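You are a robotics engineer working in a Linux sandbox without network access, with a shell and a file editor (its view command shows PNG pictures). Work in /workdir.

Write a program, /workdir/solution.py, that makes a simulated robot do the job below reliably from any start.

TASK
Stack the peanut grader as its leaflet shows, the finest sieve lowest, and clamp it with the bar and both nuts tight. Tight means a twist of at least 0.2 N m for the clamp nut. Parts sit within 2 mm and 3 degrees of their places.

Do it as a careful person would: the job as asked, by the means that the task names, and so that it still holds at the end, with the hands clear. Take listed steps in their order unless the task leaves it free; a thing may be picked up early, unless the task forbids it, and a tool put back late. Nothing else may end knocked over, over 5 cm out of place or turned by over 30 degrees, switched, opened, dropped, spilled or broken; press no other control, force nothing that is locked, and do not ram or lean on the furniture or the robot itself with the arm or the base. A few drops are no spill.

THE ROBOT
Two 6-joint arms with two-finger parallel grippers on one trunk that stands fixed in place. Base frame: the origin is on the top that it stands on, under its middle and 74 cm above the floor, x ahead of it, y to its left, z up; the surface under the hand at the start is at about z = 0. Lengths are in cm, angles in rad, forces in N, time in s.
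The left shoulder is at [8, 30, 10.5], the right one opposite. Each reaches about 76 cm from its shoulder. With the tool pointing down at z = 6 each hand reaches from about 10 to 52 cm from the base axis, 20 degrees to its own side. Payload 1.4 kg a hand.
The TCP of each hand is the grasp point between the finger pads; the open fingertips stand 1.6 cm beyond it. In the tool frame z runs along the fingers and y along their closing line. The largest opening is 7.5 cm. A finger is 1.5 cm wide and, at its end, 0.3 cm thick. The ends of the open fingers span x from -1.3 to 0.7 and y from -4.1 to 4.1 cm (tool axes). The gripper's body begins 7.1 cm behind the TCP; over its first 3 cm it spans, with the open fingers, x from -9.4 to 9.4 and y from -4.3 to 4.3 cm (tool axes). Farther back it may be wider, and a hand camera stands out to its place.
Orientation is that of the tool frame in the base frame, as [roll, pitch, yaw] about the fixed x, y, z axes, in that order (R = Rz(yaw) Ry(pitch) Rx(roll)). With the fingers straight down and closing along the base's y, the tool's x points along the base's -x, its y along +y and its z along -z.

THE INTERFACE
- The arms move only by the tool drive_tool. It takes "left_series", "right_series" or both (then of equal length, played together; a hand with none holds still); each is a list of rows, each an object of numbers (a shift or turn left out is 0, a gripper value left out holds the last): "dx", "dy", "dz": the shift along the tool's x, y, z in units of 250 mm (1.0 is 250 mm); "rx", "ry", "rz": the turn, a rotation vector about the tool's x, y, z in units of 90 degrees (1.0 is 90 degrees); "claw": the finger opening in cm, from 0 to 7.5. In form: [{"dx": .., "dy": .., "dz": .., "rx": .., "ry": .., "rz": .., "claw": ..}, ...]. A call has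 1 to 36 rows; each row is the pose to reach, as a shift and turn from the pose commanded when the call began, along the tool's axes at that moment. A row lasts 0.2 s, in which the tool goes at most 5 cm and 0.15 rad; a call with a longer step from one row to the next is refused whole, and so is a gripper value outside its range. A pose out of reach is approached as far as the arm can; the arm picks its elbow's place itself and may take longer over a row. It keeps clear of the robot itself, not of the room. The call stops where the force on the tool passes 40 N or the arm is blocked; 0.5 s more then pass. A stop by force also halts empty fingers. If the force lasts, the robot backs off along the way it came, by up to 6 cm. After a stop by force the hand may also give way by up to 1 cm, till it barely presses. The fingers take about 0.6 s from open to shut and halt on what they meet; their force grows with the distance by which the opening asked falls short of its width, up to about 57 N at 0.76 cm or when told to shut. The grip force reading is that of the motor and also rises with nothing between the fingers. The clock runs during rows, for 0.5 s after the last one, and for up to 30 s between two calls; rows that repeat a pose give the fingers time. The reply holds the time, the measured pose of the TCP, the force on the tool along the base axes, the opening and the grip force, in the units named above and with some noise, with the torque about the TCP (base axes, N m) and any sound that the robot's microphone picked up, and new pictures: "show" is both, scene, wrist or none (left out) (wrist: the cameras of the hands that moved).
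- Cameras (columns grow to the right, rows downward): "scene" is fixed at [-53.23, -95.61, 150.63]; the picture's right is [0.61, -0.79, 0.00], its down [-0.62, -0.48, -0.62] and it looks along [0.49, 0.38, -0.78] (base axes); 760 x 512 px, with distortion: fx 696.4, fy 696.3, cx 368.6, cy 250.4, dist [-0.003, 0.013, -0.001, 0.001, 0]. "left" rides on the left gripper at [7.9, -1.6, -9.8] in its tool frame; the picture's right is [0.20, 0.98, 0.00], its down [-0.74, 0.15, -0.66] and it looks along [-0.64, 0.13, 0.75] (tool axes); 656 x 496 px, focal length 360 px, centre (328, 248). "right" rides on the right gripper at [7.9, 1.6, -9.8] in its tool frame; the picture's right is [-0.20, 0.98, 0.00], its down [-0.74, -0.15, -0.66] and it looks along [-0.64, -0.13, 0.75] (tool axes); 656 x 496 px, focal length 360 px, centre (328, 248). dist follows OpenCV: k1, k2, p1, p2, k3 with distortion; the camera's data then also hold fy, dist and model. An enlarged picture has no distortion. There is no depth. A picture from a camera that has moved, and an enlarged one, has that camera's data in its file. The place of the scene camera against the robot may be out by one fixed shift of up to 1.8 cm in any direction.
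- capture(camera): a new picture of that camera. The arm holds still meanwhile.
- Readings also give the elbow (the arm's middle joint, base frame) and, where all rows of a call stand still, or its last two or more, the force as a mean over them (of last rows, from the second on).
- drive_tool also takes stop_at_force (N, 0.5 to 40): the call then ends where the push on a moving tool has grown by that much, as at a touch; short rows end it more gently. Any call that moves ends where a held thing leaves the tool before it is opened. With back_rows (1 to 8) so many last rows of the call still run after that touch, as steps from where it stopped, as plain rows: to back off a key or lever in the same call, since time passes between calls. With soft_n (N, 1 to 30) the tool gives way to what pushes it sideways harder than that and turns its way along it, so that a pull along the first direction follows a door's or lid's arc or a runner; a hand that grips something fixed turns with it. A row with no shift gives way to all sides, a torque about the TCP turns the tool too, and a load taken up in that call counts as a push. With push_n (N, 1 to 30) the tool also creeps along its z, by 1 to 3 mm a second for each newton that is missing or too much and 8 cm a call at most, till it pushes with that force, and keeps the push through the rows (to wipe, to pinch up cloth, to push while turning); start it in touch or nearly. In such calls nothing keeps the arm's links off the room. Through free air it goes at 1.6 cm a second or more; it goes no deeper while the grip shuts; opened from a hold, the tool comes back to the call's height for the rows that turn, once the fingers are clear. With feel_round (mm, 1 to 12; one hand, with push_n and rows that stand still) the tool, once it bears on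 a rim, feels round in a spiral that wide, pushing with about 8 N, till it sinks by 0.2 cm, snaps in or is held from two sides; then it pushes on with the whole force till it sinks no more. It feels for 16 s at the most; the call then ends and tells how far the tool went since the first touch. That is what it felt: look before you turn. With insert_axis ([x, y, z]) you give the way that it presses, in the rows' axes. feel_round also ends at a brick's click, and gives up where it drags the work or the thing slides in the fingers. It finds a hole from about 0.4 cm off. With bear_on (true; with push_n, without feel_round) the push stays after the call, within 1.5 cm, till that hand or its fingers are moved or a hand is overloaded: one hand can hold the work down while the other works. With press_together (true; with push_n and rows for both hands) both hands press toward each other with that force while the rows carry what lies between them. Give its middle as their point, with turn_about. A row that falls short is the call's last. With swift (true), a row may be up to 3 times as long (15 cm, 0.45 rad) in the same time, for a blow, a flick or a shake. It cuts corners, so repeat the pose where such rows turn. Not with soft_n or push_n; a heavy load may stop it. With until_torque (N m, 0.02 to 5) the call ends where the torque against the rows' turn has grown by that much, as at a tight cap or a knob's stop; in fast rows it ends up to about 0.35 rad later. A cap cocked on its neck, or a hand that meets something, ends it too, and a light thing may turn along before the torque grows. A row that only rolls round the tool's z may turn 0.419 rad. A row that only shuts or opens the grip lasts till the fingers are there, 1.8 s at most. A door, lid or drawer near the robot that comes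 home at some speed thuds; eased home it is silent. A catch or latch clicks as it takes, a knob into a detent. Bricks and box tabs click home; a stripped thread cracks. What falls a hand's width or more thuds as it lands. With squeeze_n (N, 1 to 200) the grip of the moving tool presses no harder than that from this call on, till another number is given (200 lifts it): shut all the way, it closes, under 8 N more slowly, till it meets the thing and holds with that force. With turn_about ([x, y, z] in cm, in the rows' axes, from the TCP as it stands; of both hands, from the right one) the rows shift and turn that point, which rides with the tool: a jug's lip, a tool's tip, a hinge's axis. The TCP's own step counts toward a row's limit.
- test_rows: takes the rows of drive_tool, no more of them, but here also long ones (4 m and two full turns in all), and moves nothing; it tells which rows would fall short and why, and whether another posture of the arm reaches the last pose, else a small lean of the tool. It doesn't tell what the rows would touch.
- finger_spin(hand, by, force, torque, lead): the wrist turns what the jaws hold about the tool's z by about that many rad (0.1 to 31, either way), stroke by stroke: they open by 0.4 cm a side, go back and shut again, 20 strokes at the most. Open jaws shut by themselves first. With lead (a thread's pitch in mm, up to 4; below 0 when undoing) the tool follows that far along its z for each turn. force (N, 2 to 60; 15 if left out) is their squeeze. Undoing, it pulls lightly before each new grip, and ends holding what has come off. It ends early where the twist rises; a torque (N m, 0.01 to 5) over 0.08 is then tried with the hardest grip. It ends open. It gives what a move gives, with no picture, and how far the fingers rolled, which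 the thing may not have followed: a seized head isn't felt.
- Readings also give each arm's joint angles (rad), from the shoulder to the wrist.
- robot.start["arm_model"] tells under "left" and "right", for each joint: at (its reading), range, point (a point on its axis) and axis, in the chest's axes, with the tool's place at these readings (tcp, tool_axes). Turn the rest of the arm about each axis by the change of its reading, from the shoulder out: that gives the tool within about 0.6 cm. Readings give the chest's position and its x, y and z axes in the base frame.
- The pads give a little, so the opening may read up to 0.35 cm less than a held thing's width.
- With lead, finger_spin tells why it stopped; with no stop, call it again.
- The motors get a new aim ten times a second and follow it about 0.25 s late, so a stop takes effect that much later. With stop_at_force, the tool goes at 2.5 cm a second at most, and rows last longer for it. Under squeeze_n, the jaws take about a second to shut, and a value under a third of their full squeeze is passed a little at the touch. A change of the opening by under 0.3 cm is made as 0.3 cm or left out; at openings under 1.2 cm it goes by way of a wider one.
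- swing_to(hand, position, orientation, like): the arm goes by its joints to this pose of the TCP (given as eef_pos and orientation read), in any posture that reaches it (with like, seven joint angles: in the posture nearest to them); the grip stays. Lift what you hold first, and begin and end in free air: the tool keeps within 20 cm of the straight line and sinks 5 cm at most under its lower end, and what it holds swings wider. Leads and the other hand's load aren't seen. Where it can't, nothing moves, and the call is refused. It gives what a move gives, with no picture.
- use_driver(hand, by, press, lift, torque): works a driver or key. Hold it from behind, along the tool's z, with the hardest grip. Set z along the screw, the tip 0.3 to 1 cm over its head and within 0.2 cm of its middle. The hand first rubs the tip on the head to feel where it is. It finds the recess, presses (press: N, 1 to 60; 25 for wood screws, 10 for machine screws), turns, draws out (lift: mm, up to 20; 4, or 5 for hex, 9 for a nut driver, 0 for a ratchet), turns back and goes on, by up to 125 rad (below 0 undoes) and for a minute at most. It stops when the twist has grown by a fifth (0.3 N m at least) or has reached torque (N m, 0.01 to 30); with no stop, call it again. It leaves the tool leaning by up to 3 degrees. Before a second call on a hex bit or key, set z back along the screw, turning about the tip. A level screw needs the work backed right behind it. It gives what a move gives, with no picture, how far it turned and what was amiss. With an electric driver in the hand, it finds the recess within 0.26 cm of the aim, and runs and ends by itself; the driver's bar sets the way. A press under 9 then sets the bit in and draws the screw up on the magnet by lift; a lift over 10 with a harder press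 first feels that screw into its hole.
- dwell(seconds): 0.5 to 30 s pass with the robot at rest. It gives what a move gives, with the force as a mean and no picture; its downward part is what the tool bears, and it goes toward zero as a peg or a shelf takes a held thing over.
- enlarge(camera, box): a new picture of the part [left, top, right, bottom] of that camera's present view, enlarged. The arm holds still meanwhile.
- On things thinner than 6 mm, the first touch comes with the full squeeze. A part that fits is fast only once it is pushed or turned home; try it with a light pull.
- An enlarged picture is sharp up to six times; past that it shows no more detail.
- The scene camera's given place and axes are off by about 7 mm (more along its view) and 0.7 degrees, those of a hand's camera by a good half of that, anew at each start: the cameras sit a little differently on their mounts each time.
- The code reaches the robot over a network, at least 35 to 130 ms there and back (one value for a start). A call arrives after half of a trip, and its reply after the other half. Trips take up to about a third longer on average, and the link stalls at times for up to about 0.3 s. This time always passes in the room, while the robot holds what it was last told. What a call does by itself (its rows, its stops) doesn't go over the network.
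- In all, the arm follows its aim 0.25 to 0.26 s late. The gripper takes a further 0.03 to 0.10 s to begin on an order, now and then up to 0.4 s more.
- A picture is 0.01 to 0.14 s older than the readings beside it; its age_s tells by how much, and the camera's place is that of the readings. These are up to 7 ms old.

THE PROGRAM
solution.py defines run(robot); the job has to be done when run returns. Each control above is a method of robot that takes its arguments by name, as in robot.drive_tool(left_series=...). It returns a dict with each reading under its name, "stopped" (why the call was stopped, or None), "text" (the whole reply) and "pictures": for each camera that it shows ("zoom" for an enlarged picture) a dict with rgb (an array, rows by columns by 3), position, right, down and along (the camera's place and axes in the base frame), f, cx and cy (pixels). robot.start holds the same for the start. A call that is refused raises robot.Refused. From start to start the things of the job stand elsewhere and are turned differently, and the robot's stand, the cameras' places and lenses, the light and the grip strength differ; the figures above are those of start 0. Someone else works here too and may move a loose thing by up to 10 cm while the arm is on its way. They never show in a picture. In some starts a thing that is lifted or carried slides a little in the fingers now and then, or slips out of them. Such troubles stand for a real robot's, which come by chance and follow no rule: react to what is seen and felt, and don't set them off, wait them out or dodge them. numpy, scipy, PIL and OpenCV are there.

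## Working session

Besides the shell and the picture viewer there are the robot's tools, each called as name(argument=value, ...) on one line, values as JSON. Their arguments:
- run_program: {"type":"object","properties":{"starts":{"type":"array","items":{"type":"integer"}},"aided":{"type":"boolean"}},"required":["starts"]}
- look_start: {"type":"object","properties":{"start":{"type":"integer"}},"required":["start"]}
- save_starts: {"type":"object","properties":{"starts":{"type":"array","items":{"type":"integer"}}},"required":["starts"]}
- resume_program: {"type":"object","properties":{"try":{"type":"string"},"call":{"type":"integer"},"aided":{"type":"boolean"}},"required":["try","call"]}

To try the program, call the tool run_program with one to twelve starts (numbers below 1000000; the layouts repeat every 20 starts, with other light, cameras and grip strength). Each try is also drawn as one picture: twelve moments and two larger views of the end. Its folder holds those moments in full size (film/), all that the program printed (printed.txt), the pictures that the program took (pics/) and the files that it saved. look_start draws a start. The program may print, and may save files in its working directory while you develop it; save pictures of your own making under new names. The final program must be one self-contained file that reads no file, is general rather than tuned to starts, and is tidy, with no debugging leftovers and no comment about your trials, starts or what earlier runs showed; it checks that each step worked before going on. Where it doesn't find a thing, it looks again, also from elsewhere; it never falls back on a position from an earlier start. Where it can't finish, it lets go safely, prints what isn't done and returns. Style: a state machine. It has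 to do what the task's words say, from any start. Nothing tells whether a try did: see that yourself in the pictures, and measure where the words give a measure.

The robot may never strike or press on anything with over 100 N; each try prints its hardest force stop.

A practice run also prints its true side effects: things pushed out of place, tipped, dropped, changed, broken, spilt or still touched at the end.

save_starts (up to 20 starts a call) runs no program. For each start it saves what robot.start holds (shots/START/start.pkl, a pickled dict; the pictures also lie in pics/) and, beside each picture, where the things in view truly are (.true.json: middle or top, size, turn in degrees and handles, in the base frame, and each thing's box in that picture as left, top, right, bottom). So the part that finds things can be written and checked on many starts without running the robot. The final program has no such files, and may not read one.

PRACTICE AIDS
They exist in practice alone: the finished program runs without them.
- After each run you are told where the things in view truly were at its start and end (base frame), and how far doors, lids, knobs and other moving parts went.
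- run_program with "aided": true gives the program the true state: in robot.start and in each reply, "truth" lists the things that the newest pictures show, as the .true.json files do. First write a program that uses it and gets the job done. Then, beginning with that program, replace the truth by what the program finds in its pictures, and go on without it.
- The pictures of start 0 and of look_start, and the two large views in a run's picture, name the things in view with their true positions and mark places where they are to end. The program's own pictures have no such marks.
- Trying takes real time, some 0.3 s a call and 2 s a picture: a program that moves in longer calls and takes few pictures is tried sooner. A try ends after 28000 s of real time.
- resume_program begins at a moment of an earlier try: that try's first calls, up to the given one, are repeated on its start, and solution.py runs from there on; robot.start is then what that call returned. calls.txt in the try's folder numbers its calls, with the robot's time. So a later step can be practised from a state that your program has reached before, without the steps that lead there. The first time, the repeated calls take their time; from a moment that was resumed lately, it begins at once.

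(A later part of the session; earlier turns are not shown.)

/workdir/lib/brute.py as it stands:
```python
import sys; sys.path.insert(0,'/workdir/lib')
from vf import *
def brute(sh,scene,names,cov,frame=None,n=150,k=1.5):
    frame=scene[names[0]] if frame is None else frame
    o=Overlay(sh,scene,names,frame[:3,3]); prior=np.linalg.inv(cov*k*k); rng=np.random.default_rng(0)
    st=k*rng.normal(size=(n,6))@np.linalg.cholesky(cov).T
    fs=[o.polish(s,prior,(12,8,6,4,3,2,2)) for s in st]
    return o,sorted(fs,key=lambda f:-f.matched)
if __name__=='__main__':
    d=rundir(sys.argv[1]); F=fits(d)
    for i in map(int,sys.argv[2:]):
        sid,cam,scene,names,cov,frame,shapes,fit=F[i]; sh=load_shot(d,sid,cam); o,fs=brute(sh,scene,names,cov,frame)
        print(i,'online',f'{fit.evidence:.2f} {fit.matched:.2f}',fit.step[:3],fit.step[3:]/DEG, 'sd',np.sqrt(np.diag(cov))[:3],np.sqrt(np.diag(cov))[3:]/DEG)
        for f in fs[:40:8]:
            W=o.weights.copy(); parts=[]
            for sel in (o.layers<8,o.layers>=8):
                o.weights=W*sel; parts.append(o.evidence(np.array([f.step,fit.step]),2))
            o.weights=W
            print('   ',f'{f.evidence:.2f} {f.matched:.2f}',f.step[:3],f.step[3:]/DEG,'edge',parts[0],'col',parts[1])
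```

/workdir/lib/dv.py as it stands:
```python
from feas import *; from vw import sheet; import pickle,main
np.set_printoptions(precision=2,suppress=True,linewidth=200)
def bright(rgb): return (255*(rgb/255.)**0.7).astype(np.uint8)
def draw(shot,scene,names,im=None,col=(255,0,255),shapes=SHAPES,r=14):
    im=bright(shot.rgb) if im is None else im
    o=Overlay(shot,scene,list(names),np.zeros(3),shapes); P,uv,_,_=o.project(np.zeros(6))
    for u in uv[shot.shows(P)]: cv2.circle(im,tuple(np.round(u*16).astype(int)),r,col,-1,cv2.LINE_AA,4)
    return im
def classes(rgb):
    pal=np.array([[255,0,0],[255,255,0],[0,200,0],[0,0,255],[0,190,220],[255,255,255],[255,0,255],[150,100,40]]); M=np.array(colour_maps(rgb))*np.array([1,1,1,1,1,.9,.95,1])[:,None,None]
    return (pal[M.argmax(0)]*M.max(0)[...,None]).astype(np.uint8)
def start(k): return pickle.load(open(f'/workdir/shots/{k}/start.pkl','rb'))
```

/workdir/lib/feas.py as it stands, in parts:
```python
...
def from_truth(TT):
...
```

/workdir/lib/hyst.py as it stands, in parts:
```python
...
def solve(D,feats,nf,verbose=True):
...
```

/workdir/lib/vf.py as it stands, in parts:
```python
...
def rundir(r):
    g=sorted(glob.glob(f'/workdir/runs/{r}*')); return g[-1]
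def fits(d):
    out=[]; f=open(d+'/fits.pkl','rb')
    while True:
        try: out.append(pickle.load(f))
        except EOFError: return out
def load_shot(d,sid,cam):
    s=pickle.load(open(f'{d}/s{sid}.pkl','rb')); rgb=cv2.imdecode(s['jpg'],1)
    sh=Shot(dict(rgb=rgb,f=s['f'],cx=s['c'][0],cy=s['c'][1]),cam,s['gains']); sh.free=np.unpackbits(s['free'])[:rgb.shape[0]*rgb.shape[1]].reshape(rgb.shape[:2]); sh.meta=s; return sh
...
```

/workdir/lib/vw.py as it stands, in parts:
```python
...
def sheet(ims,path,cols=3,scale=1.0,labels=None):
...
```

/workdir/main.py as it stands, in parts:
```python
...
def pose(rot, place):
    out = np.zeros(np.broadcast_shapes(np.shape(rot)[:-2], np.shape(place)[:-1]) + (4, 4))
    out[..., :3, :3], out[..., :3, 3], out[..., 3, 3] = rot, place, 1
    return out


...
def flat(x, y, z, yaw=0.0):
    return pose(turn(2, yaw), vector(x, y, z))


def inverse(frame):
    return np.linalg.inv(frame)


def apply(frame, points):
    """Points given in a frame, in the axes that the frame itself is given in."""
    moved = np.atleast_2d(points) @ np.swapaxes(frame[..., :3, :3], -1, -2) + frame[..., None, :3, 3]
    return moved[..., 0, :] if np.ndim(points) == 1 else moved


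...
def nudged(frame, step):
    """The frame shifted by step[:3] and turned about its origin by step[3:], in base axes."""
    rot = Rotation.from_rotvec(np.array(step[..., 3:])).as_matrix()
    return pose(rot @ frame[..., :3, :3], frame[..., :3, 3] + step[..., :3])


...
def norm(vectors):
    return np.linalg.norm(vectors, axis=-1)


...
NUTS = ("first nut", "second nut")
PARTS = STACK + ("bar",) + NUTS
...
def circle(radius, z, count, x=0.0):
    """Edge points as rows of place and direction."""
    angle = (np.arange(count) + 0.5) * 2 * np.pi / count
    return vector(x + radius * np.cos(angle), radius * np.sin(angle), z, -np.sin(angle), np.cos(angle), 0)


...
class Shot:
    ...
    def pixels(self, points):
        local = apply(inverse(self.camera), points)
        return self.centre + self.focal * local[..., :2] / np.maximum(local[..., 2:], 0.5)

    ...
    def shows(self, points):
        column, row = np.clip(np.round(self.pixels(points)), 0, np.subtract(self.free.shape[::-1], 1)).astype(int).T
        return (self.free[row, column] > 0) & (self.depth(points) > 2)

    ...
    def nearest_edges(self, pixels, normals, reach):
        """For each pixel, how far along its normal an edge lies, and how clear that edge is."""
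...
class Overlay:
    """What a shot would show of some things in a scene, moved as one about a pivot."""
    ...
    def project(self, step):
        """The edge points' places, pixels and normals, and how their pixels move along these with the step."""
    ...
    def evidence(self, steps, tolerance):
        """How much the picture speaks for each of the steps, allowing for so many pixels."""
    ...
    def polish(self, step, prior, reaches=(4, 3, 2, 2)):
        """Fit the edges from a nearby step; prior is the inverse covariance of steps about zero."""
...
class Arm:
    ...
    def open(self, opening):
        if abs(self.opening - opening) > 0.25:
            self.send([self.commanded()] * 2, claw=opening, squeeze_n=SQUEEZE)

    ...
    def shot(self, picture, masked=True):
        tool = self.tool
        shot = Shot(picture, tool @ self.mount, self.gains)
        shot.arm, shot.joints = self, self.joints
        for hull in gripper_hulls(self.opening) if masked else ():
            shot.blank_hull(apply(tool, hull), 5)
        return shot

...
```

```bash
cd /workdir; sed -n 1,41p lib/feas.py; cat > lib/bench.py <<'E'
"""cases: shots with a stand fit and a fit of a part near the stand; error of the part's place in the stand's axes"""
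import sys; sys.path.insert(0,'/workdir/lib')
from vf import *
import main as m, collections
def moved(F):
    sid,cam,scene,names,cov,frame,shapes,fit=F; fr=scene[names[0]] if frame is None else frame
    return nudged(fr,fit.step)@inverse(fr)
def cases(run):
    d=rundir(run); F=fits(d); by=collections.defaultdict(list); out=[]; stand=None
    for i,f in enumerate(F): by[f[0]].append(i)
    for sid,ids in by.items():
        st=[i for i in ids if F[i][3][0] in('stand','posts')]
        if not st: continue
        meta=pickle.load(open(f'{d}/s{sid}.pkl','rb'))
        if meta['hand']=='scene' or not meta['truth']: continue
        L=from_truth(meta['truth']); stand=L.get('stand',stand)
        load=meta['extra']['load']; pt=[i for i in ids if F[i][3][0] in PARTS]
        if not pt or stand is None: continue
        name=F[pt[0]][3][0]; held=load is not None and pt[0]<st[0]
        if not held and (pt[0]<st[0] or len(pt)>2): continue
        c=[L[k] for k in (NUTS if name in NUTS else [name]) if k in L]
        if not c: continue
        T=max(c,key=lambda T:T[2,3])
        out.append(dict(d=d,run=run,sid=sid,name=name,held=held,st=F[st[0]],sti=st[0],pt=[F[i] for i in pt if F[i][3][0]==name],true=T,stand=stand,L=L))
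    return out
def part_pose(c):
    f=max(c['pt'],key=lambda f:f[7].merit); T=moved(f)@f[2][c['name']]
    return c['st'][1]@inverse(f[1])@T
def rel_error(c,S,T=None):
    """S: fitted stand frame"""
    T=part_pose(c) if T is None else T; TS=c['stand']
    if TS[:3,0]@S[:3,0]<0: TS=TS@flat(0,0,0,np.pi)
    return apply(inverse(S),T[:3,3])-apply(inverse(TS),c['true'][:3,3])-[0,0,.05]
if __name__=='__main__':
    C=[]
    for r in sys.argv[1:]: C+=cases(r)
    pickle.dump(C,open('/workdir/lib/cases.pkl','wb')); print(len(C))
    G=collections.defaultdict(list)
    for c in C:
        f=c['st']; S=moved(f)@f[2][f[3][0]]; G[c['run'][4:],c['name'],c['held']].append(np.r_[rel_error(c,S),f[7].matched,f[7].seen])
    for k,v in G.items():
        v=np.array(v)
        if k[2]: print(k,len(v),'mean',v[:,:3].mean(0),'sd',v[:,:3].std(0),'m',v[:,3].mean().round(2),'seen',v[:,4].mean().round(2))
E
python lib/bench.py 032_start4 032_start6 032_start9 032_start12 032_start13 032_start17 032_start18
```

```text
import sys,json,time; sys.path.insert(0,'/workdir')
from main import *
class A:
    def __init__(s,h): s.hand=h; s.offsets=np.zeros(6); s.tool=from_params(np.array([29,30*SIDE[h],20,0,.3,0]))
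NAMES={'grader stand':'stand','catch pan':'pan','blue sieve':'blue','green sieve':'green','yellow sieve':'yellow','red sieve':'red','grader lid':'lid','clamp bar':'bar','peanut grader board':'board'}
def from_truth(TT):
    out={}; nuts=list(NUTS)
    for t in TT:
        n=NAMES.get(t['name']) or (nuts.pop(0) if t['name']=='clamp nut' else None)
        if n: out[n]=flat(*t['centre'][:2],t['centre'][2]-SHAPES[n].height/2,t['yaw']*DEG); out[n+'_tilt']=t['tilt']
    b=out.get('board')
    for n in [k for k in out if k.endswith('_tilt')]:
        t=out.pop(n)*DEG; n=n[:-5]
        if t>2*DEG and b is not None:
            p=apply(inverse(b),out[n][:3,3]); d=b[:3,0]*np.sign(p[0]) if abs(p[0])-38>abs(p[1])-17 else b[:3,1]*np.sign(p[1])
            if n=='bar': d=out[n][:3,0]*np.sign(d@out[n][:3,0])
            R=upright(UP*np.cos(t)+d*np.sin(t)); c=out[n][:3,3]+UP*SHAPES[n].height/2
            out[n]=pose(R@out[n][:3,:3],c-R[:,2]*SHAPES[n].height/2)
    return out
def layout(k): return from_truth(json.load(open(f'/workdir/shots/{k}/pics/000_scene.true.json'))['things'])
if __name__=='__main__':
  for k in range(20):
    w=World(); w.things=layout(k); w.arms={h:A(h) for h in SIDE}; S=w.things['stand']; out=[]; t0=time.time()
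    for i,n in enumerate(STACK+('bar',)+NUTS):
        if n not in w.things: continue
        z=1.4+2.8*i if n in STACK else 18 if n=='bar' else 19.2; best=[]
        for px in ((7,-7) if n in NUTS else (0,)):
          seat=S@flat(px,0,z); b=(-999,)
          for h,a in w.arms.items():
            o=w.arms['left' if h=='right' else 'right']; o.tool=from_params(np.array([22,47*SIDE[o.hand],20,0,.3,0]))
            leans=np.arange(10,46,5)*DEG; sides=[1,-1] if n in STACK[:-1] else [0]
            H=headings_for(n,w.things[n]); L,Sd,HH=np.meshgrid(leans,sides,H,indexing='ij')
            T=grip_pose(n,w.things[n],HH,L,Sd); c=np.minimum(w.clearance(a,T,grip_opening(n),touch=[n]),w.clearance(a,shifted(T,5*UP),grip_opening(n),touch=[n])); cp=c.max(-1)
            H2=headings_for(n,seat); L,Sd,HH=np.meshgrid(leans,sides,H2,indexing='ij'); keep=w.things.pop(n)
            T=grip_pose(n,seat,HH,L,Sd); c2=np.max([w.clearance(a,shifted(T[...,None,:,:],entry_shifts(n,T,Sd,S,way+0*Sd)),release_opening(n),touch=list(STACK)+['bar']*(n in NUTS)).min(-1) for way in ((1,-1) if n=='lid' else (1,))],0); cq=c2.max(-1); w.things[n]=keep
            m=np.minimum(cp,cq); j=np.unravel_index(m.argmax(),m.shape)
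            b=max(b,(m[j],h[0],int(round(leans[j[0]]/DEG)),cp[j],cq[j]))
          best.append(b)
        w.things[n]=seat; b=max(best)
        out.append(f"{n[:3]} {b[1]}{b[2]} {b[3]:.1f}/{b[4]:.1f}"+('!!' if b[0]<0.8 else ''))
    print(k,' | '.join(out),f'{time.time()-t0:.0f}s')
587
('start4', 'pan', True) 4 mean [-0.09  0.17 -0.12] sd [0.02 0.05 0.06] m 0.73 seen 0.19
('start4', 'blue', True) 8 mean [-0.08  0.2  -0.03] sd [0.09 0.03 0.08] m 0.66 seen 0.35
('start4', 'green', True) 5 mean [-0.14  0.16 -0.05] sd [0.07 0.03 0.02] m 0.86 seen 0.25
('start4', 'yellow', True) 13 mean [0.03 0.05 0.01] sd [0.15 0.14 0.08] m 0.77 seen 0.25
('start4', 'red', True) 7 mean [ 0.03  0.05 -0.1 ] sd [0.08 0.04 0.06] m 0.64 seen 0.43
('start4', 'lid', True) 6 mean [-0.04  0.04 -0.11] sd [0.04 0.04 0.03] m 0.76 seen 0.37
('start4', 'bar', True) 10 mean [-0.11  0.03  0.08] sd [0.08 0.04 0.05] m 0.68 seen 0.45
('start4', 'first nut', True) 6 mean [ 0.05  0.23 -0.04] sd [0.02 0.02 0.02] m 0.78 seen 0.34
('start4', 'second nut', True) 7 mean [-0.18  0.09  0.04] sd [0.13 0.04 0.14] m 0.68 seen 0.28
('start6', 'pan', True) 5 mean [ 0.11  0.15 -0.08] sd [0.15 0.08 0.06] m 0.81 seen 0.18
('start6', 'blue', True) 5 mean [ 0.07  0.08 -0.13] sd [0.07 0.09 0.15] m 0.83 seen 0.25
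('start6', 'green', True) 7 mean [ 0.09  0.16 -0.  ] sd [0.05 0.05 0.04] m 0.85 seen 0.34
('start6', 'yellow', True) 9 mean [ 0.36 -0.05 -0.01] sd [0.13 0.08 0.09] m 0.74 seen 0.3
('start6', 'red', True) 20 mean [ 0.16 -0.36 -0.05] sd [0.11 0.3  0.09] m 0.63 seen 0.32
('start6', 'lid', True) 4 mean [ 0.07  0.   -0.11] sd [0.08 0.02 0.04] m 0.78 seen 0.42
('start9', 'pan', True) 6 mean [-0.15 -0.01  0.01] sd [0.07 0.1  0.09] m 0.83 seen 0.16
('start9', 'blue', True) 5 mean [ 0.01 -0.12  0.01] sd [0.02 0.04 0.05] m 0.89 seen 0.16
('start9', 'green', True) 4 mean [ 0.09 -0.06 -0.05] sd [0.09 0.07 0.08] m 0.68 seen 0.23
('start9', 'yellow', True) 5 mean [-0.15 -0.13 -0.11] sd [0.27 0.06 0.13] m 0.67 seen 0.24
('start9', 'red', True) 9 mean [-0.17 -0.06 -0.05] sd [0.12 0.13 0.11] m 0.61 seen 0.11
('start9', 'lid', True) 4 mean [-0.16 -0.05 -0.13] sd [0.03 0.01 0.04] m 0.79 seen 0.33
('start9', 'bar', True) 9 mean [-0.05 -0.02  0.04] sd [0.04 0.04 0.03] m 0.82 seen 0.26
('start9', 'first nut', True) 5 mean [-0.07  0.03  0.  ] sd [0.02 0.02 0.03] m 0.69 seen 0.54
('start12', 'pan', True) 5 mean [ 0.09  0.16 -0.08] sd [0.01 0.03 0.03] m 0.84 seen 0.23
('start12', 'blue', True) 11 mean [-0.05  0.07  0.04] sd [0.15 0.06 0.11] m 0.75 seen 0.19
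('start12', 'green', True) 68 mean [-0.44 -0.11  0.17] sd [0.27 0.18 0.18] m 0.59 seen 0.25
('start13', 'pan', True) 5 mean [-0.01  0.07 -0.04] sd [0.1  0.02 0.04] m 0.76 seen 0.25
('start13', 'blue', True) 15 mean [-0.03 -0.43 -0.04] sd [0.26 0.1  0.08] m 0.49 seen 0.26
('start17', 'pan', True) 6 mean [-0.19 -0.04  0.01] sd [0.14 0.06 0.07] m 0.81 seen 0.2
('start17', 'blue', True) 8 mean [-0.32 -0.1  -0.04] sd [0.11 0.04 0.08] m 0.83 seen 0.22
('start17', 'green', True) 4 mean [-0.13  0.07  0.  ] sd [0.06 0.03 0.09] m 0.77 seen 0.19
('start17', 'yellow', True) 8 mean [-0.22  0.05  0.  ] sd [0.12 0.04 0.09] m 0.75 seen 0.19
('start17', 'red', True) 20 mean [-0.28 -0.03 -0.04] sd [0.14 0.14 0.1 ] m 0.71 seen 0.18
('start17', 'lid', True) 18 mean [-0.46 -0.02 -0.09] sd [0.27 0.07 0.14] m 0.56 seen 0.29
('start17', 'bar', True) 125 mean [-0.04 -0.23  0.06] sd [0.21 0.07 0.17] m 0.72 seen 0.23
('start18', 'pan', True) 17 mean [-0.32 -0.3  -0.09] sd [0.36 0.3  0.18] m 0.77 seen 0.21
('start18', 'blue', True) 8 mean [-0.1  -0.07 -0.02] sd [0.04 0.06 0.07] m 0.72 seen 0.31
('start18', 'green', True) 4 mean [ 0.06 -0.19 -0.05] sd [0.06 0.07 0.04] m 0.82 seen 0.3
('start18', 'yellow', True) 25 mean [-0.05  0.26  0.  ] sd [0.2  0.19 0.11] m 0.6 seen 0.27
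('start18', 'red', True) 17 mean [-0.2   0.3  -0.06] sd [0.18 0.14 0.11] m 0.7 seen 0.31
('start18', 'lid', True) 10 mean [-0.23  0.43 -0.13] sd [0.1  0.29 0.08] m 0.56 seen 0.37
```

```bash
cd /workdir; cat > lib/bench2.py <<'E'
import sys; sys.path.insert(0,'/workdir/lib')
from bench import *
from brute import brute
def subset(k=3):
    C=pickle.load(open('/workdir/lib/cases.pkl','rb')); G=collections.defaultdict(list)
    for c in C:
        if c['held'] and norm(apply(inverse(c['stand']),c['true'][:3,3])[1:2])>3.5: continue
        G[c['run'],c['name'],c['held']].append(c)
    return [v[i] for v in G.values() for i in sorted(set(np.linspace(0,len(v)-1,k).round().astype(int)))]
def true_scene(c):
    sid,cam,scene,names,cov,frame,shapes,fit=c['st']; scene=dict(scene); S=scene[names[0]]; TS=c['stand']
    if TS[:3,0]@S[:3,0]<0: TS=TS@flat(0,0,0,np.pi)
    for n in names[1:]:
        if n in c['L'] and n in STACK:
            p=apply(inverse(TS),c['L'][n][:3,3]); scene[n]=S@flat(*p[:2],PLATE_TOP+NESTING*STACK.index(n))
    return scene
def summary(tag,E):
    E=np.array(E); e=norm(E[:,:2]); print(f'{tag:14s} n {len(E)} med {np.median(e):.3f} rms {np.sqrt((e**2).mean()):.3f} p90 {np.percentile(e,90):.2f} max {e.max():.2f} >.25: {(e>.25).sum()} z {E[:,2].mean():.2f}±{E[:,2].std():.2f} m {E[:,3].mean():.2f} m<.5 {(E[:,3]<.5).sum()}')
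if __name__=='__main__':
    C=subset(); R=collections.defaultdict(list); out=[]
    for c in C:
        sid,cam,scene,names,cov,frame,shapes,fit=c['st']; sh=load_shot(c['d'],sid,cam); S0=scene[names[0]]
        R['online',c['held']].append(np.r_[rel_error(c,nudged(S0,fit.step)),fit.matched]); line=f"{c['run'][9:]} {c['sti']} {c['name']} {int(c['held'])} {R['online',c['held']][-1]}"
        for tag,sc in (('brute',scene),('brute true',true_scene(c))):
            o,fs=brute(sh,sc,names,cov,n=60); f=max(fs,key=lambda f:f.matched*f.seen**.5-0.002*f.step@np.linalg.solve(cov,f.step))
            R[tag,c['held']].append(np.r_[rel_error(c,nudged(S0,f.step)),f.matched]); line+=f" | {R[tag,c['held']][-1]}"
        out.append(line+f' sd {np.sqrt(np.diag(f.covariance))[:3]}')
    open('/tmp/b2.txt','w').write('\n'.join(out))
    for k,E in R.items(): summary(str(k),E)
E
time python lib/bench2.py
```

```text
('online', True) n 123 med 0.197 rms 0.312 p90 0.47 max 1.00 >.25: 44 z -0.03±0.11 m 0.73 m<.5 8
('brute', True) n 123 med 0.176 rms 0.269 p90 0.42 max 0.99 >.25: 37 z -0.05±0.12 m 0.79 m<.5 0
('brute true', True) n 123 med 0.102 rms 0.213 p90 0.29 max 0.91 >.25: 15 z -0.05±0.11 m 0.83 m<.5 0
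('online', False) n 46 med 0.154 rms 11.522 p90 0.44 max 55.62 >.25: 11 z -0.13±0.28 m 0.76 m<.5 0
('brute', False) n 46 med 0.172 rms 11.522 p90 0.47 max 55.60 >.25: 13 z -0.13±0.26 m 0.81 m<.5 0
('brute true', False) n 46 med 0.107 rms 11.521 p90 0.38 max 55.60 >.25: 8 z -0.15±0.26 m 0.81 m<.5 0
real	2m8.221s
user	2m6.888s
sys	0m1.555s
```

```bash
cd /workdir; python - <<'E'
import re
for l in open('/tmp/b2.txt'):
    parts=l.strip().split(' | '); v=[float(x) for x in re.findall(r'-?\d+\.\d*',parts[2])]
    if (v[0]**2+v[1]**2)**.5>0.2: print(re.sub(r' +',' ',l.strip())[:170])
E
```

```text
4 397 pan 1 [-0.1 0.16 -0.16 0.72] | [-0.17 0.23 -0.23 0.79] | [-0.17 0.23 -0.23 0.79] sd [0.03 0.03 0.03]
4 399 pan 1 [-0.09 0.17 -0.11 0.66] | [-0.2 0.27 -0.24 0.78] | [-0.2 0.27 -0.24 0.78] sd [0.03 0.03 0.03]
4 401 pan 1 [-0.12 0.25 -0.17 0.73] | [-0.19 0.31 -0.27 0.84] | [-0.19 0.31 -0.27 0.84] sd [0.03 0.03 0.03]
4 669 second nut 1 [-0.4 0.16 -0.19 0.72] | [-0.41 0.16 -0.19 0.75] | [-0.48 0.21 -0.24 0.78] sd [0.09 0.14 0.06]
4 676 second nut 1 [-0.08 0.06 0.16 0.68] | [-0.06 0.06 0.17 0.69] | [-0.17 0.12 0.11 0.68] sd [0.1 0.13 0.06]
4 682 second nut 1 [-0.12 0.09 0. 0.77] | [0. 0. 0.08 0.76] | [-0.18 0.14 -0.02 0.76] sd [0.12 0.1 0.05]
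6 26 pan 0 [ 47.85 -28.34 -1.1 0.78] | [ 47.75 -28.48 -0.74 0.7 ] | [ 47.75 -28.48 -0.74 0.7 ] sd [0.06 0.09 0.06]
6 383 pan 1 [ 0.39 0.31 -0.14 0.76] | [ 0.49 0.32 -0.21 0.84] | [ 0.49 0.32 -0.21 0.84] sd [0.03 0.09 0.06]
6 427 blue 1 [ 0.12 0.08 -0.07 0.94] | [ 0.11 0.07 -0.07 0.93] | [ 0.2 0.06 -0.16 0.91] sd [0.02 0.05 0.05]
9 450 blue 1 [-0. -0.18 -0.03 0.93] | [ 0.02 -0.19 -0.04 0.92] | [ 0.25 -0.15 -0.15 0.86] sd [0.13 0.02 0.09]
9 518 yellow 1 [-0.26 -0.16 -0.13 0.66] | [ 0.21 0.01 -0.33 0.85] | [ 0.25 0.04 -0.36 0.87] sd [0.04 0.02 0.02]
12 26 second nut 0 [-25.8 13.75 -1.43 0.87] | [-25.79 13.75 -1.44 0.87] | [-25.79 13.75 -1.44 0.87] sd [0.03 0.12 0.1 ]
12 392 pan 1 [ 0.06 0.2 -0.06 0.83] | [ 0.07 0.21 -0.07 0.83] | [ 0.07 0.21 -0.07 0.83] sd [0.03 0.02 0.02]
12 445 blue 0 [ 0.25 -0. -0.24 0.82] | [ 0.27 -0.01 -0.24 0.98] | [ 0.23 -0.07 -0.23 0.98] sd [0.05 0.02 0.03]
12 733 green 1 [-0.98 -0. 0.1 0.32] | [-0.26 -0. -0.61 0.63] | [-0.85 -0.13 -0.29 0.64] sd [0.04 0.03 0.03]
17 74 lid 0 [26.47 10.61 -0.49 0.83] | [26.48 10.61 -0.5 0.85] | [26.48 10.61 -0.5 0.85] sd [0.06 0.04 0.06]
17 674 lid 0 [-0.35 -0. -0.1 0.55] | [-0.25 -0.02 -0.05 0.68] | [-0.23 0.01 -0.07 0.7 ] sd [0.08 0.07 0.03]
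17 407 pan 0 [-0.3 -0.03 0.15 0.74] | [-0.33 -0.03 0.23 0.81] | [-0.33 -0.03 0.23 0.81] sd [0.04 0.01 0.04]
17 477 green 0 [-0.01 0.13 -0.1 0.75] | [ 0.01 0.14 -0.13 0.82] | [ 0.24 0.14 -0.32 0.9 ] sd [0.05 0.04 0.03]
17 511 yellow 0 [-0.21 0.08 -0.15 0.79] | [-0.38 0.05 -0.14 0.82] | [-0.43 -0.05 -0.14 0.83] sd [0.06 0.04 0.03]
17 558 red 1 [-0.29 -0.16 -0.08 0.83] | [-0.3 -0.15 -0.07 0.86] | [ 0. -0.35 -0.25 0.84] sd [0.03 0.04 0.03]
17 598 red 1 [-0.43 -0.04 -0.07 0.63] | [-0.45 -0.04 0.18 0.88] | [-0.3 -0.03 0.3 0.88] sd [0.03 0.04 0.02]
17 566 red 0 [-0.39 0.2 0. 0.86] | [-0.42 0.22 -0.01 0.83] | [-0.3 0.03 -0.02 0.85] sd [0.13 0.06 0.05]
17 805 bar 1 [0.24 0. 0.47 0.69] | [0.12 0.03 0.48 0.71] | [0.85 0. 0.42 0.7 ] sd [0.15 0.12 0.04]
17 986 bar 1 [ 0.2 -0.31 -0.07 0.76] | [ 0.2 -0.31 -0.07 0.78] | [ 0.28 -0.08 -0.07 0.72] sd [0.12 0.1 0.04]
18 56 pan 0 [ -6.62 -36.07 -0.55 0.84] | [ -6.63 -36.08 -0.54 0.84] | [ -6.63 -36.08 -0.54 0.84] sd [0.05 0.02 0.05]
18 416 pan 1 [-0.43 -0.48 -0.09 0.77] | [-0.44 -0.49 -0.09 0.76] | [-0.44 -0.49 -0.09 0.76] sd [0.03 0.03 0.02]
18 444 pan 1 [-0.62 -0.6 -0.09 0.76] | [-0.64 -0.65 -0.12 0.79] | [-0.64 -0.65 -0.12 0.79] sd [0.04 0.02 0.02]
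18 1061 lid 1 [-0.29 0.96 -0.19 0.49] | [-0.19 0.97 -0.05 0.62] | [ 0.03 0.38 -0.08 0.59] sd [0.08 0.04 0.02]
```

```bash
cd /workdir; cat > lib/bv.py <<'E'
"""bv.py run:fitid ... shows the brute true stand fit and the part's fit"""
import sys; sys.path.insert(0,'/workdir/lib')
from bench2 import *
def dots(im,sh,scene,names,k,good=(0,255,0),bad=(255,0,255)):
    o=Overlay(sh,scene,names,np.zeros(3)); pts,uv,nr,_=o.project(np.zeros(6)); ok=sh.shows(pts)
    g,c=sh.nearest_edges(uv[ok],nr[ok],3)
    for (u,v),gg,cc in zip(uv[ok],g,c): cv2.circle(im,(int((u+.5)*k*16),int((v+.5)*k*16)),20,good if cc>.25 and abs(gg)<1.5 else bad,-1,cv2.LINE_AA,4)
if __name__=='__main__':
  C=pickle.load(open('/workdir/lib/cases.pkl','rb')); ims=[]; L=[]; k=1.2
  for a in sys.argv[1:]:
    r,i=a.split(':'); c=[c for c in C if c['run'].endswith('start'+r) and c['sti']==int(i)][0]
    sid,cam,scene,names,cov,frame,shapes,fit=c['st']; sh=load_shot(c['d'],sid,cam); sc=true_scene(c); S0=sc[names[0]]
    o,fs=brute(sh,sc,names,cov,n=60); f=max(fs,key=lambda f:f.matched*f.seen**.5-0.002*f.step@np.linalg.solve(cov,f.step))
    mv=nudged(S0,f.step)@inverse(S0); after=sc|{n:mv@sc[n] for n in names}|{c['name']:part_pose(c)}
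    im=cv2.resize(bright(sh.rgb),None,fx=k,fy=k,interpolation=cv2.INTER_CUBIC)
    dots(im,sh,after,names,k); dots(im,sh,after,[c['name']],k,(0,255,255),(255,0,0)); ims.append(im); L.append(a+f' {rel_error(c,nudged(S0,f.step))}')
  sheet(ims,'/workdir/view/a.png',2,1,L)
E
python lib/bv.py 4:401 18:444 6:383 9:518
```

```text
(no output)
```

View /workdir/view/a.png

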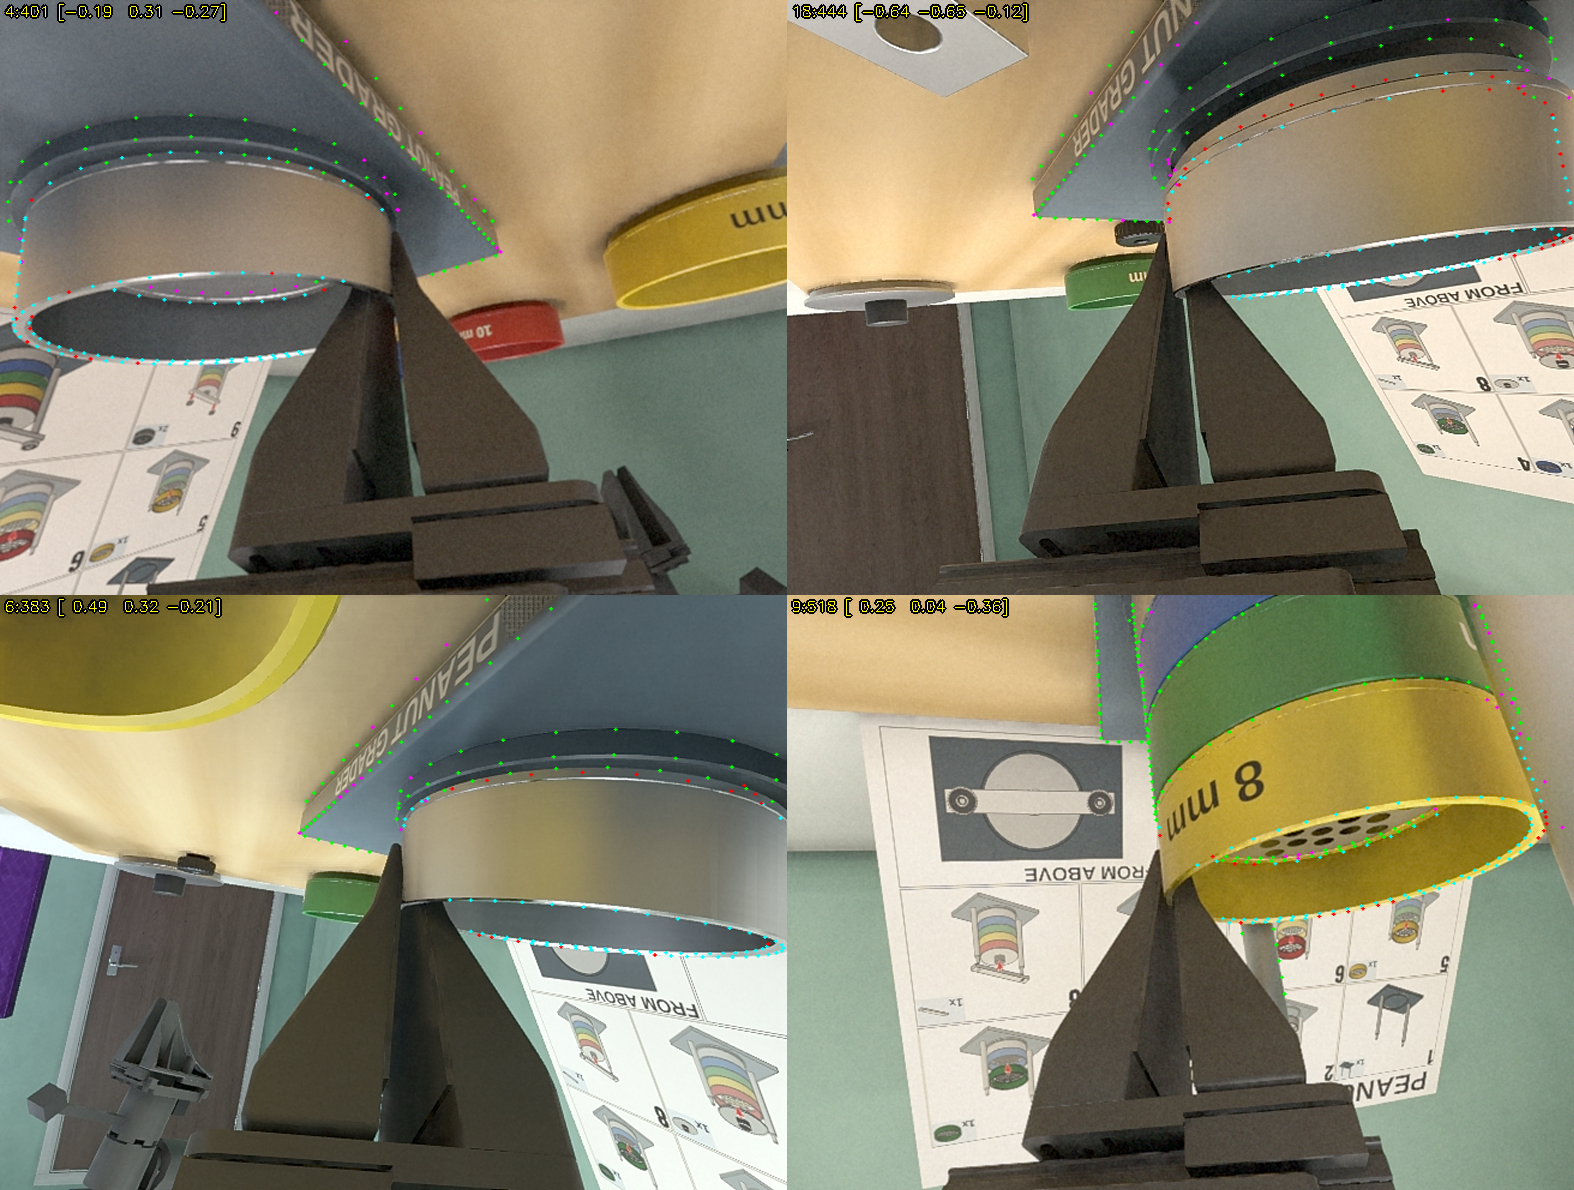

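```bash
cd /workdir; cat > lib/bench3.py <<'E'
import sys; sys.path.insert(0,'/workdir/lib')
from bench2 import *
import time
def ev(o,steps,tol,cw):
    W=o.weights; o.weights=np.where(o.layers>=8,cw*W,W); r=o.evidence(steps,tol); o.weights=W; return r
def loc(shot,scene,names,covariance,frame=None,cw=lambda t:1,pick=1.0,wide=0,keep=5,reaches=(4,3,2,2),limit=60):
    frame = scene[names[0]] if frame is None else frame
    overlay = Overlay(shot, scene, names, frame[:3, 3])
    prior = np.linalg.inv(covariance)
    points, _, _, rates = overlay.project(np.zeros(6))
    inside = norm(shot.pixels(points) - shot.centre) < 1.3 * norm(shot.centre)
    metric = rates[inside].T @ rates[inside] / inside.sum()
    tolerance = 2.0
    while np.linalg.det(np.eye(6) + covariance @ metric / tolerance ** 2) > limit ** 2: tolerance *= 2
    steps = 1.2 * RANDOM.normal(size=(2500, 6)) @ np.linalg.cholesky(covariance).T; first=steps[:wide]; t0=tolerance
    while tolerance >= 2:
        jitter = np.linalg.cholesky(np.linalg.inv(2 * prior + 2 * metric / tolerance ** 2)).T
        for scale in (1.0, 0.6):
            scores = ev(overlay,steps, tolerance,cw(tolerance)) - 0.004 * ((steps @ prior) * steps).sum(1)
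            best = steps[np.argsort(-scores)[:60 if tolerance > 2 else 20]]
            steps = np.vstack([best, best[RANDOM.integers(len(best), size=700)] + scale * RANDOM.normal(size=(700, 6)) @ jitter])
        tolerance /= 2
    fits=[overlay.polish(step, prior,reaches) for step in best[::20//keep]]+[overlay.polish(step, prior,(12,8,6,4,3,2,2)) for step in first]
    fit = max(fits,key=lambda f: ev(overlay,f.step[None],2,pick)[0]+1.5*f.matched*f.seen - 0.004 * f.step @ prior @ f.step)
    found = nudged(frame, fit.step)
    moved = scene | {name: found @ inverse(frame) @ scene[name] for name in names}
    last = Overlay(shot, moved, names, found[:3, 3])
    last.points = apply(pose(frame[:3, :3] @ found[:3, :3].T, np.zeros(3)), last.points)
    last.tangents, last.pivot = last.tangents @ found[:3, :3] @ frame[:3, :3].T, overlay.pivot
    fit = last.polish(fit.step, prior, (3, 2, 2))
    fit.frame = nudged(frame, fit.step); fit.t0=t0
    return fit
V={'old':{},'c.3':dict(cw=lambda t:.3,pick=.3),'c0':dict(cw=lambda t:0,pick=0),'c0 w20':dict(cw=lambda t:0,pick=0,wide=20),'c0 r8':dict(cw=lambda t:0,pick=0,keep=10,reaches=(8,6,4,3,2,2)),
   'c0 l300':dict(cw=lambda t:0,pick=0,limit=300),'c.3 w40':dict(cw=lambda t:.3,pick=0,wide=40)}
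def hand_case(c,scale=1.5):
    sid,cam,scene,names,cov,frame,shapes,fit=c['pt'][0]
    if c['held']:
        w,v=np.linalg.eigh(cov[3:,3:]); y=v[:,2]
        cov=np.zeros((6,6)); P=np.outer(y,y); cov[:3,:3]=(0.15*scale)**2*(np.eye(3)-P)+(0.02*scale+.02)**2*P; cov[3:,3:]=((0.4*scale+.4)*DEG)**2*(np.eye(3)-P)+(1.8*scale*DEG)**2*P
    return cam,scene,names,cov,frame
def go(V,part,parts):
    C=[c for c in subset() if c['name'] in c['st'][2] or c['held']]; C=[c for c in C if norm(apply(inverse(c['stand']),c['true'][:3,3])[:2])<9][part::parts]; out=[]
    for c in C:
        sid,cam,scene,names,cov,frame,shapes,fit=c['st']; sh=load_shot(c['d'],sid,cam); sc=true_scene(c); row={}
        for k,kw in V.items():
            t=time.process_time(); sh.camera=cam; f=loc(sh,sc,names,cov,**kw)
            cam2,s2,n2,cov2,fr=hand_case(c); sh.camera=cam2; g=loc(sh,s2,n2,cov2,fr,**kw); fr=s2[n2[0]] if fr is None else fr
            T=cam@inverse(cam2)@g.frame@inverse(fr)@s2[n2[0]]
            row[k]=np.r_[rel_error(c,f.frame,T),f.matched,g.matched,time.process_time()-t,f.t0,g.t0]
        out.append((f"{c['run'][9:]}:{c['sti']}",c['name'],c['held'],row))
    return out
def main_(V):
    import multiprocessing as mp
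    global VV; VV=V
    with mp.Pool(2) as p: out=sum(p.map(go_,[0,1]),[])
    pickle.dump(out,open('/tmp/b3.pkl','wb'))
    for held in (True,False):
      O=[o for o in out if o[2]==held]; best=np.array([np.max([r[3:5] for r in o[3].values()],0) for o in O])
      for k in V:
        E=np.array([o[3][k] for o in O]); summary(k,E); print('               short',(E[:,3:5]<best-.06).sum(0),'m',E[:,3:5].mean(0).round(3),'t',E[:,5].mean().round(2),'tol',np.median(E[:,6:8],0))
def go_(i): return go(VV,i,2)
if __name__=='__main__': main_(V)
E
export OMP_NUM_THREADS=1 OPENBLAS_NUM_THREADS=1; time python lib/bench3.py
```

```text
old            n 123 med 0.102 rms 0.229 p90 0.40 max 0.68 >.25: 27 z -0.05±0.12 m 0.76 m<.5 4
               short [26 14] m [0.77 0.83] t 0.16 tol [2. 2.]
c.3            n 123 med 0.096 rms 0.186 p90 0.24 max 0.86 >.25: 12 z -0.05±0.08 m 0.81 m<.5 0
               short [ 6 12] m [0.81 0.83] t 0.06 tol [2. 2.]
c0             n 123 med 0.092 rms 0.178 p90 0.24 max 0.92 >.25: 12 z -0.05±0.09 m 0.81 m<.5 0
               short [2 9] m [0.81 0.83] t 0.06 tol [2. 2.]
c0 w20         n 123 med 0.098 rms 0.193 p90 0.26 max 0.96 >.25: 14 z -0.05±0.08 m 0.81 m<.5 0
               short [1 8] m [0.81 0.84] t 0.26 tol [2. 2.]
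c0 r8          n 123 med 0.095 rms 0.180 p90 0.26 max 0.85 >.25: 13 z -0.06±0.09 m 0.81 m<.5 0
               short [ 3 12] m [0.81 0.83] t 0.11 tol [2. 2.]
c0 l300        n 123 med 0.088 rms 0.189 p90 0.25 max 0.98 >.25: 12 z -0.05±0.10 m 0.81 m<.5 0
               short [0 9] m [0.81 0.83] t 0.06 tol [2. 2.]
c.3 w40        n 123 med 0.092 rms 0.165 p90 0.24 max 0.69 >.25: 12 z -0.05±0.09 m 0.81 m<.5 0
               short [0 9] m [0.81 0.83] t 0.46 tol [2. 2.]
old            n 41 med 0.080 rms 0.134 p90 0.24 max 0.35 >.25: 4 z -0.08±0.12 m 0.77 m<.5 0
               short [3 0] m [0.77 0.9 ] t 0.16 tol [2. 2.]
c.3            n 41 med 0.078 rms 0.122 p90 0.17 max 0.36 >.25: 3 z -0.06±0.12 m 0.77 m<.5 0
               short [3 2] m [0.77 0.89] t 0.06 tol [2. 2.]
c0             n 41 med 0.079 rms 0.103 p90 0.14 max 0.29 >.25: 1 z -0.04±0.09 m 0.77 m<.5 0
               short [2 1] m [0.77 0.89] t 0.06 tol [2. 2.]
c0 w20         n 41 med 0.071 rms 0.098 p90 0.14 max 0.30 >.25: 1 z -0.05±0.10 m 0.77 m<.5 0
               short [4 0] m [0.77 0.9 ] t 0.26 tol [2. 2.]
c0 r8          n 41 med 0.056 rms 0.104 p90 0.15 max 0.30 >.25: 2 z -0.05±0.10 m 0.77 m<.5 0
               short [4 0] m [0.77 0.9 ] t 0.12 tol [2. 2.]
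c0 l300        n 41 med 0.079 rms 0.110 p90 0.15 max 0.30 >.25: 2 z -0.04±0.10 m 0.77 m<.5 0
               short [5 1] m [0.77 0.9 ] t 0.06 tol [2. 2.]
c.3 w40        n 41 med 0.071 rms 0.117 p90 0.15 max 0.36 >.25: 3 z -0.04±0.09 m 0.77 m<.5 0
               short [3 0] m [0.77 0.9 ] t 0.46 tol [2. 2.]
real	1m38.320s
user	3m11.208s
sys	0m2.406s
```

```bash
cd /workdir; cat > /tmp/a.py <<'E'
import pickle,numpy as np,sys
np.set_printoptions(precision=2,suppress=True,linewidth=200)
out=pickle.load(open('/tmp/b3.pkl','rb'))
for o in sorted(out):
    R=np.array(list(o[3].values())); e=np.hypot(R[:,0],R[:,1])
    if np.median(e[1:])>.2 or np.ptp(R[1:,4])>.08: print(o[0],o[1],int(o[2]),'err',e,'ms',R[1:,3].max().round(2),'mp',R[:,4])
E
python /tmp/a.py
```

```text
12:476 green 1 err [0.1  0.19 0.19 0.2  0.17 0.21 0.1 ] ms 0.8 mp [0.78 0.83 0.83 0.86 0.76 0.87 0.83]
12:733 green 1 err [0.38 0.86 0.48 0.86 0.46 0.63 0.52] ms 0.68 mp [0.74 0.74 0.74 0.74 0.74 0.74 0.74]
13:521 blue 1 err [0.59 0.09 0.09 0.15 0.14 0.09 0.06] ms 0.82 mp [0.74 0.74 0.73 0.78 0.79 0.74 0.71]
17:407 pan 0 err [0.3  0.3  0.2  0.11 0.3  0.3  0.32] ms 0.78 mp [0.95 0.95 0.95 0.95 0.95 0.95 0.95]
17:474 green 1 err [0.03 0.04 0.12 0.12 0.12 0.03 0.12] ms 0.84 mp [0.9  0.88 0.81 0.77 0.78 0.9  0.78]
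17:476 green 1 err [0.05 0.16 0.06 0.06 0.2  0.06 0.06] ms 0.84 mp [0.91 0.75 0.9  0.91 0.74 0.91 0.91]
17:510 yellow 1 err [0.09 0.1  0.09 0.09 0.1  0.09 0.1 ] ms 0.89 mp [0.86 0.8  0.86 0.84 0.8  0.85 0.78]
17:511 yellow 0 err [0.17 0.18 0.08 0.07 0.16 0.08 0.07] ms 0.77 mp [0.94 0.84 0.93 0.94 0.94 0.94 0.93]
17:566 red 0 err [0.3  0.29 0.29 0.3  0.29 0.29 0.29] ms 0.82 mp [0.9 0.9 0.9 0.9 0.9 0.9 0.9]
17:805 bar 1 err [0.08 0.65 0.64 0.58 0.52 0.98 0.69] ms 0.65 mp [0.78 0.63 0.63 0.81 0.78 0.46 0.66]
17:986 bar 1 err [0.15 0.15 0.28 0.28 0.28 0.28 0.28] ms 0.71 mp [0.82 0.82 0.83 0.82 0.82 0.82 0.82]
18:1061 lid 1 err [0.42 0.51 0.41 0.41 0.4  0.41 0.4 ] ms 0.62 mp [0.85 0.85 0.85 0.85 0.85 0.85 0.85]
18:416 pan 1 err [0.26 0.8  0.01 0.01 0.08 0.09 0.01] ms 0.78 mp [0.68 0.69 0.86 0.92 0.92 0.92 0.86]
18:444 pan 1 err [0.4  0.22 0.92 0.96 0.85 0.91 0.25] ms 0.8 mp [0.6  0.79 0.72 0.73 0.68 0.72 0.95]
18:476 pan 1 err [0.59 0.24 0.23 0.52 0.52 0.24 0.52] ms 0.84 mp [0.86 0.94 0.96 0.86 0.87 0.94 0.87]
18:509 blue 1 err [0.26 0.26 0.26 0.26 0.24 0.25 0.26] ms 0.67 mp [0.8 0.8 0.8 0.8 0.8 0.8 0.8]
4:401 pan 1 err [0.26 0.26 0.26 0.26 0.27 0.26 0.26] ms 0.73 mp [0.83 0.81 0.84 0.84 0.81 0.81 0.83]
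4:466 green 1 err [0.1  0.09 0.09 0.11 0.09 0.09 0.12] ms 0.83 mp [0.82 0.79 0.81 0.87 0.82 0.79 0.78]
4:557 red 1 err [0.2 0.2 0.2 0.2 0.2 0.2 0.2] ms 0.8 mp [0.84 0.84 0.84 0.85 0.84 0.85 0.84]
4:629 bar 1 err [0.05 0.07 0.07 0.14 0.14 0.14 0.14] ms 0.66 mp [0.86 0.86 0.87 0.64 0.64 0.64 0.68]
4:669 second nut 1 err [0.38 0.47 0.46 0.47 0.46 0.47 0.46] ms 0.76 mp [0.89 0.89 0.89 0.89 0.89 0.89 0.89]
4:682 second nut 1 err [0.2  0.21 0.2  0.21 0.2  0.21 0.2 ] ms 0.77 mp [0.87 0.87 0.87 0.92 0.87 0.87 0.87]
6:376 pan 1 err [0.1  0.1  0.13 0.13 0.1  0.1  0.1 ] ms 0.83 mp [0.85 0.84 0.88 0.93 0.84 0.84 0.87]
6:380 pan 1 err [0.2  0.28 0.2  0.28 0.29 0.28 0.28] ms 0.87 mp [0.8  0.83 0.8  0.93 0.83 0.82 0.92]
6:383 pan 1 err [0.63 0.25 0.49 0.38 0.5  0.25 0.47] ms 0.84 mp [0.72 0.82 0.83 0.9  0.84 0.82 0.8 ]
6:427 blue 1 err [0.35 0.36 0.37 0.35 0.37 0.37 0.37] ms 0.92 mp [0.75 0.75 0.76 0.74 0.73 0.75 0.73]
6:429 blue 1 err [0.4  0.31 0.31 0.31 0.3  0.3  0.3 ] ms 0.9 mp [0.71 0.73 0.74 0.72 0.73 0.73 0.7 ]
6:497 yellow 1 err [0.04 0.04 0.04 0.04 0.04 0.06 0.04] ms 0.96 mp [0.9  0.9  0.89 0.9  0.9  0.79 0.9 ]
6:505 yellow 1 err [0.31 0.11 0.13 0.13 0.13 0.09 0.12] ms 0.88 mp [0.8  0.76 0.71 0.72 0.72 0.78 0.79]
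9:418 pan 1 err [0.12 0.15 0.31 0.32 0.31 0.16 0.15] ms 0.79 mp [0.72 0.79 0.75 0.76 0.74 0.76 0.79]
9:446 blue 1 err [0.11 0.11 0.11 0.06 0.06 0.08 0.06] ms 0.91 mp [0.82 0.82 0.82 0.92 0.92 0.84 0.92]
9:453 blue 0 err [0.15 0.06 0.08 0.03 0.03 0.03 0.03] ms 0.78 mp [0.94 0.79 0.8  0.94 0.94 0.94 0.94]
9:577 lid 1 err [0.01 0.01 0.01 0.02 0.08 0.08 0.08] ms 0.87 mp [0.8  0.8  0.8  0.67 0.8  0.8  0.8 ]
```

```bash
cd /workdir; cat > lib/bv2.py <<'E'
"""bv2.py run:fitid ... best-of-many edge-only fits of the stand and the part"""
import sys; sys.path.insert(0,'/workdir/lib')
from bench3 import *
from bv import dots
C=pickle.load(open('/workdir/lib/cases.pkl','rb')); ims=[]; L=[]; k=1.2 if len(sys.argv)>2 else 2.2
for a in sys.argv[1:]:
    r,i=a.split(':'); c=[c for c in C if c['run'].endswith('start'+r) and c['sti']==int(i)][0]
    sid,cam,scene,names,cov,frame,shapes,fit=c['st']; sh=load_shot(c['d'],sid,cam); sc=true_scene(c); S0=sc[names[0]]
    kw=dict(cw=lambda t:0,pick=0,wide=10); best=lambda fs:max(fs,key=lambda f:f.matched)
    f=best([loc(sh,sc,names,cov*s,**kw) for s in (1,2,4)])
    cam2,s2,n2,cov2,fr=hand_case(c); sh.camera=cam2; g=best([loc(sh,s2,n2,cov2*s,fr,**kw) for s in (1,2,4,6)]); fr=s2[n2[0]] if fr is None else fr
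    T=cam@inverse(cam2)@g.frame@inverse(fr)@s2[n2[0]]; sh.camera=cam
    mv=f.frame@inverse(S0); after=sc|{n:mv@sc[n] for n in names}|{c['name']:T}
    im=cv2.resize(bright(sh.rgb),None,fx=k,fy=k,interpolation=cv2.INTER_CUBIC)
    dots(im,sh,after,names,k); dots(im,sh,after,[c['name']],k,(0,255,255),(255,0,0)); ims.append(im); L.append(a+f' {rel_error(c,f.frame,T)} {f.matched:.2f} {g.matched:.2f}')
sheet(ims,'/workdir/view/a.png',min(2,len(ims)),1,L)
E
python lib/bv2.py 6:427 18:509 4:669 18:1061
```

```text
(no output)
```

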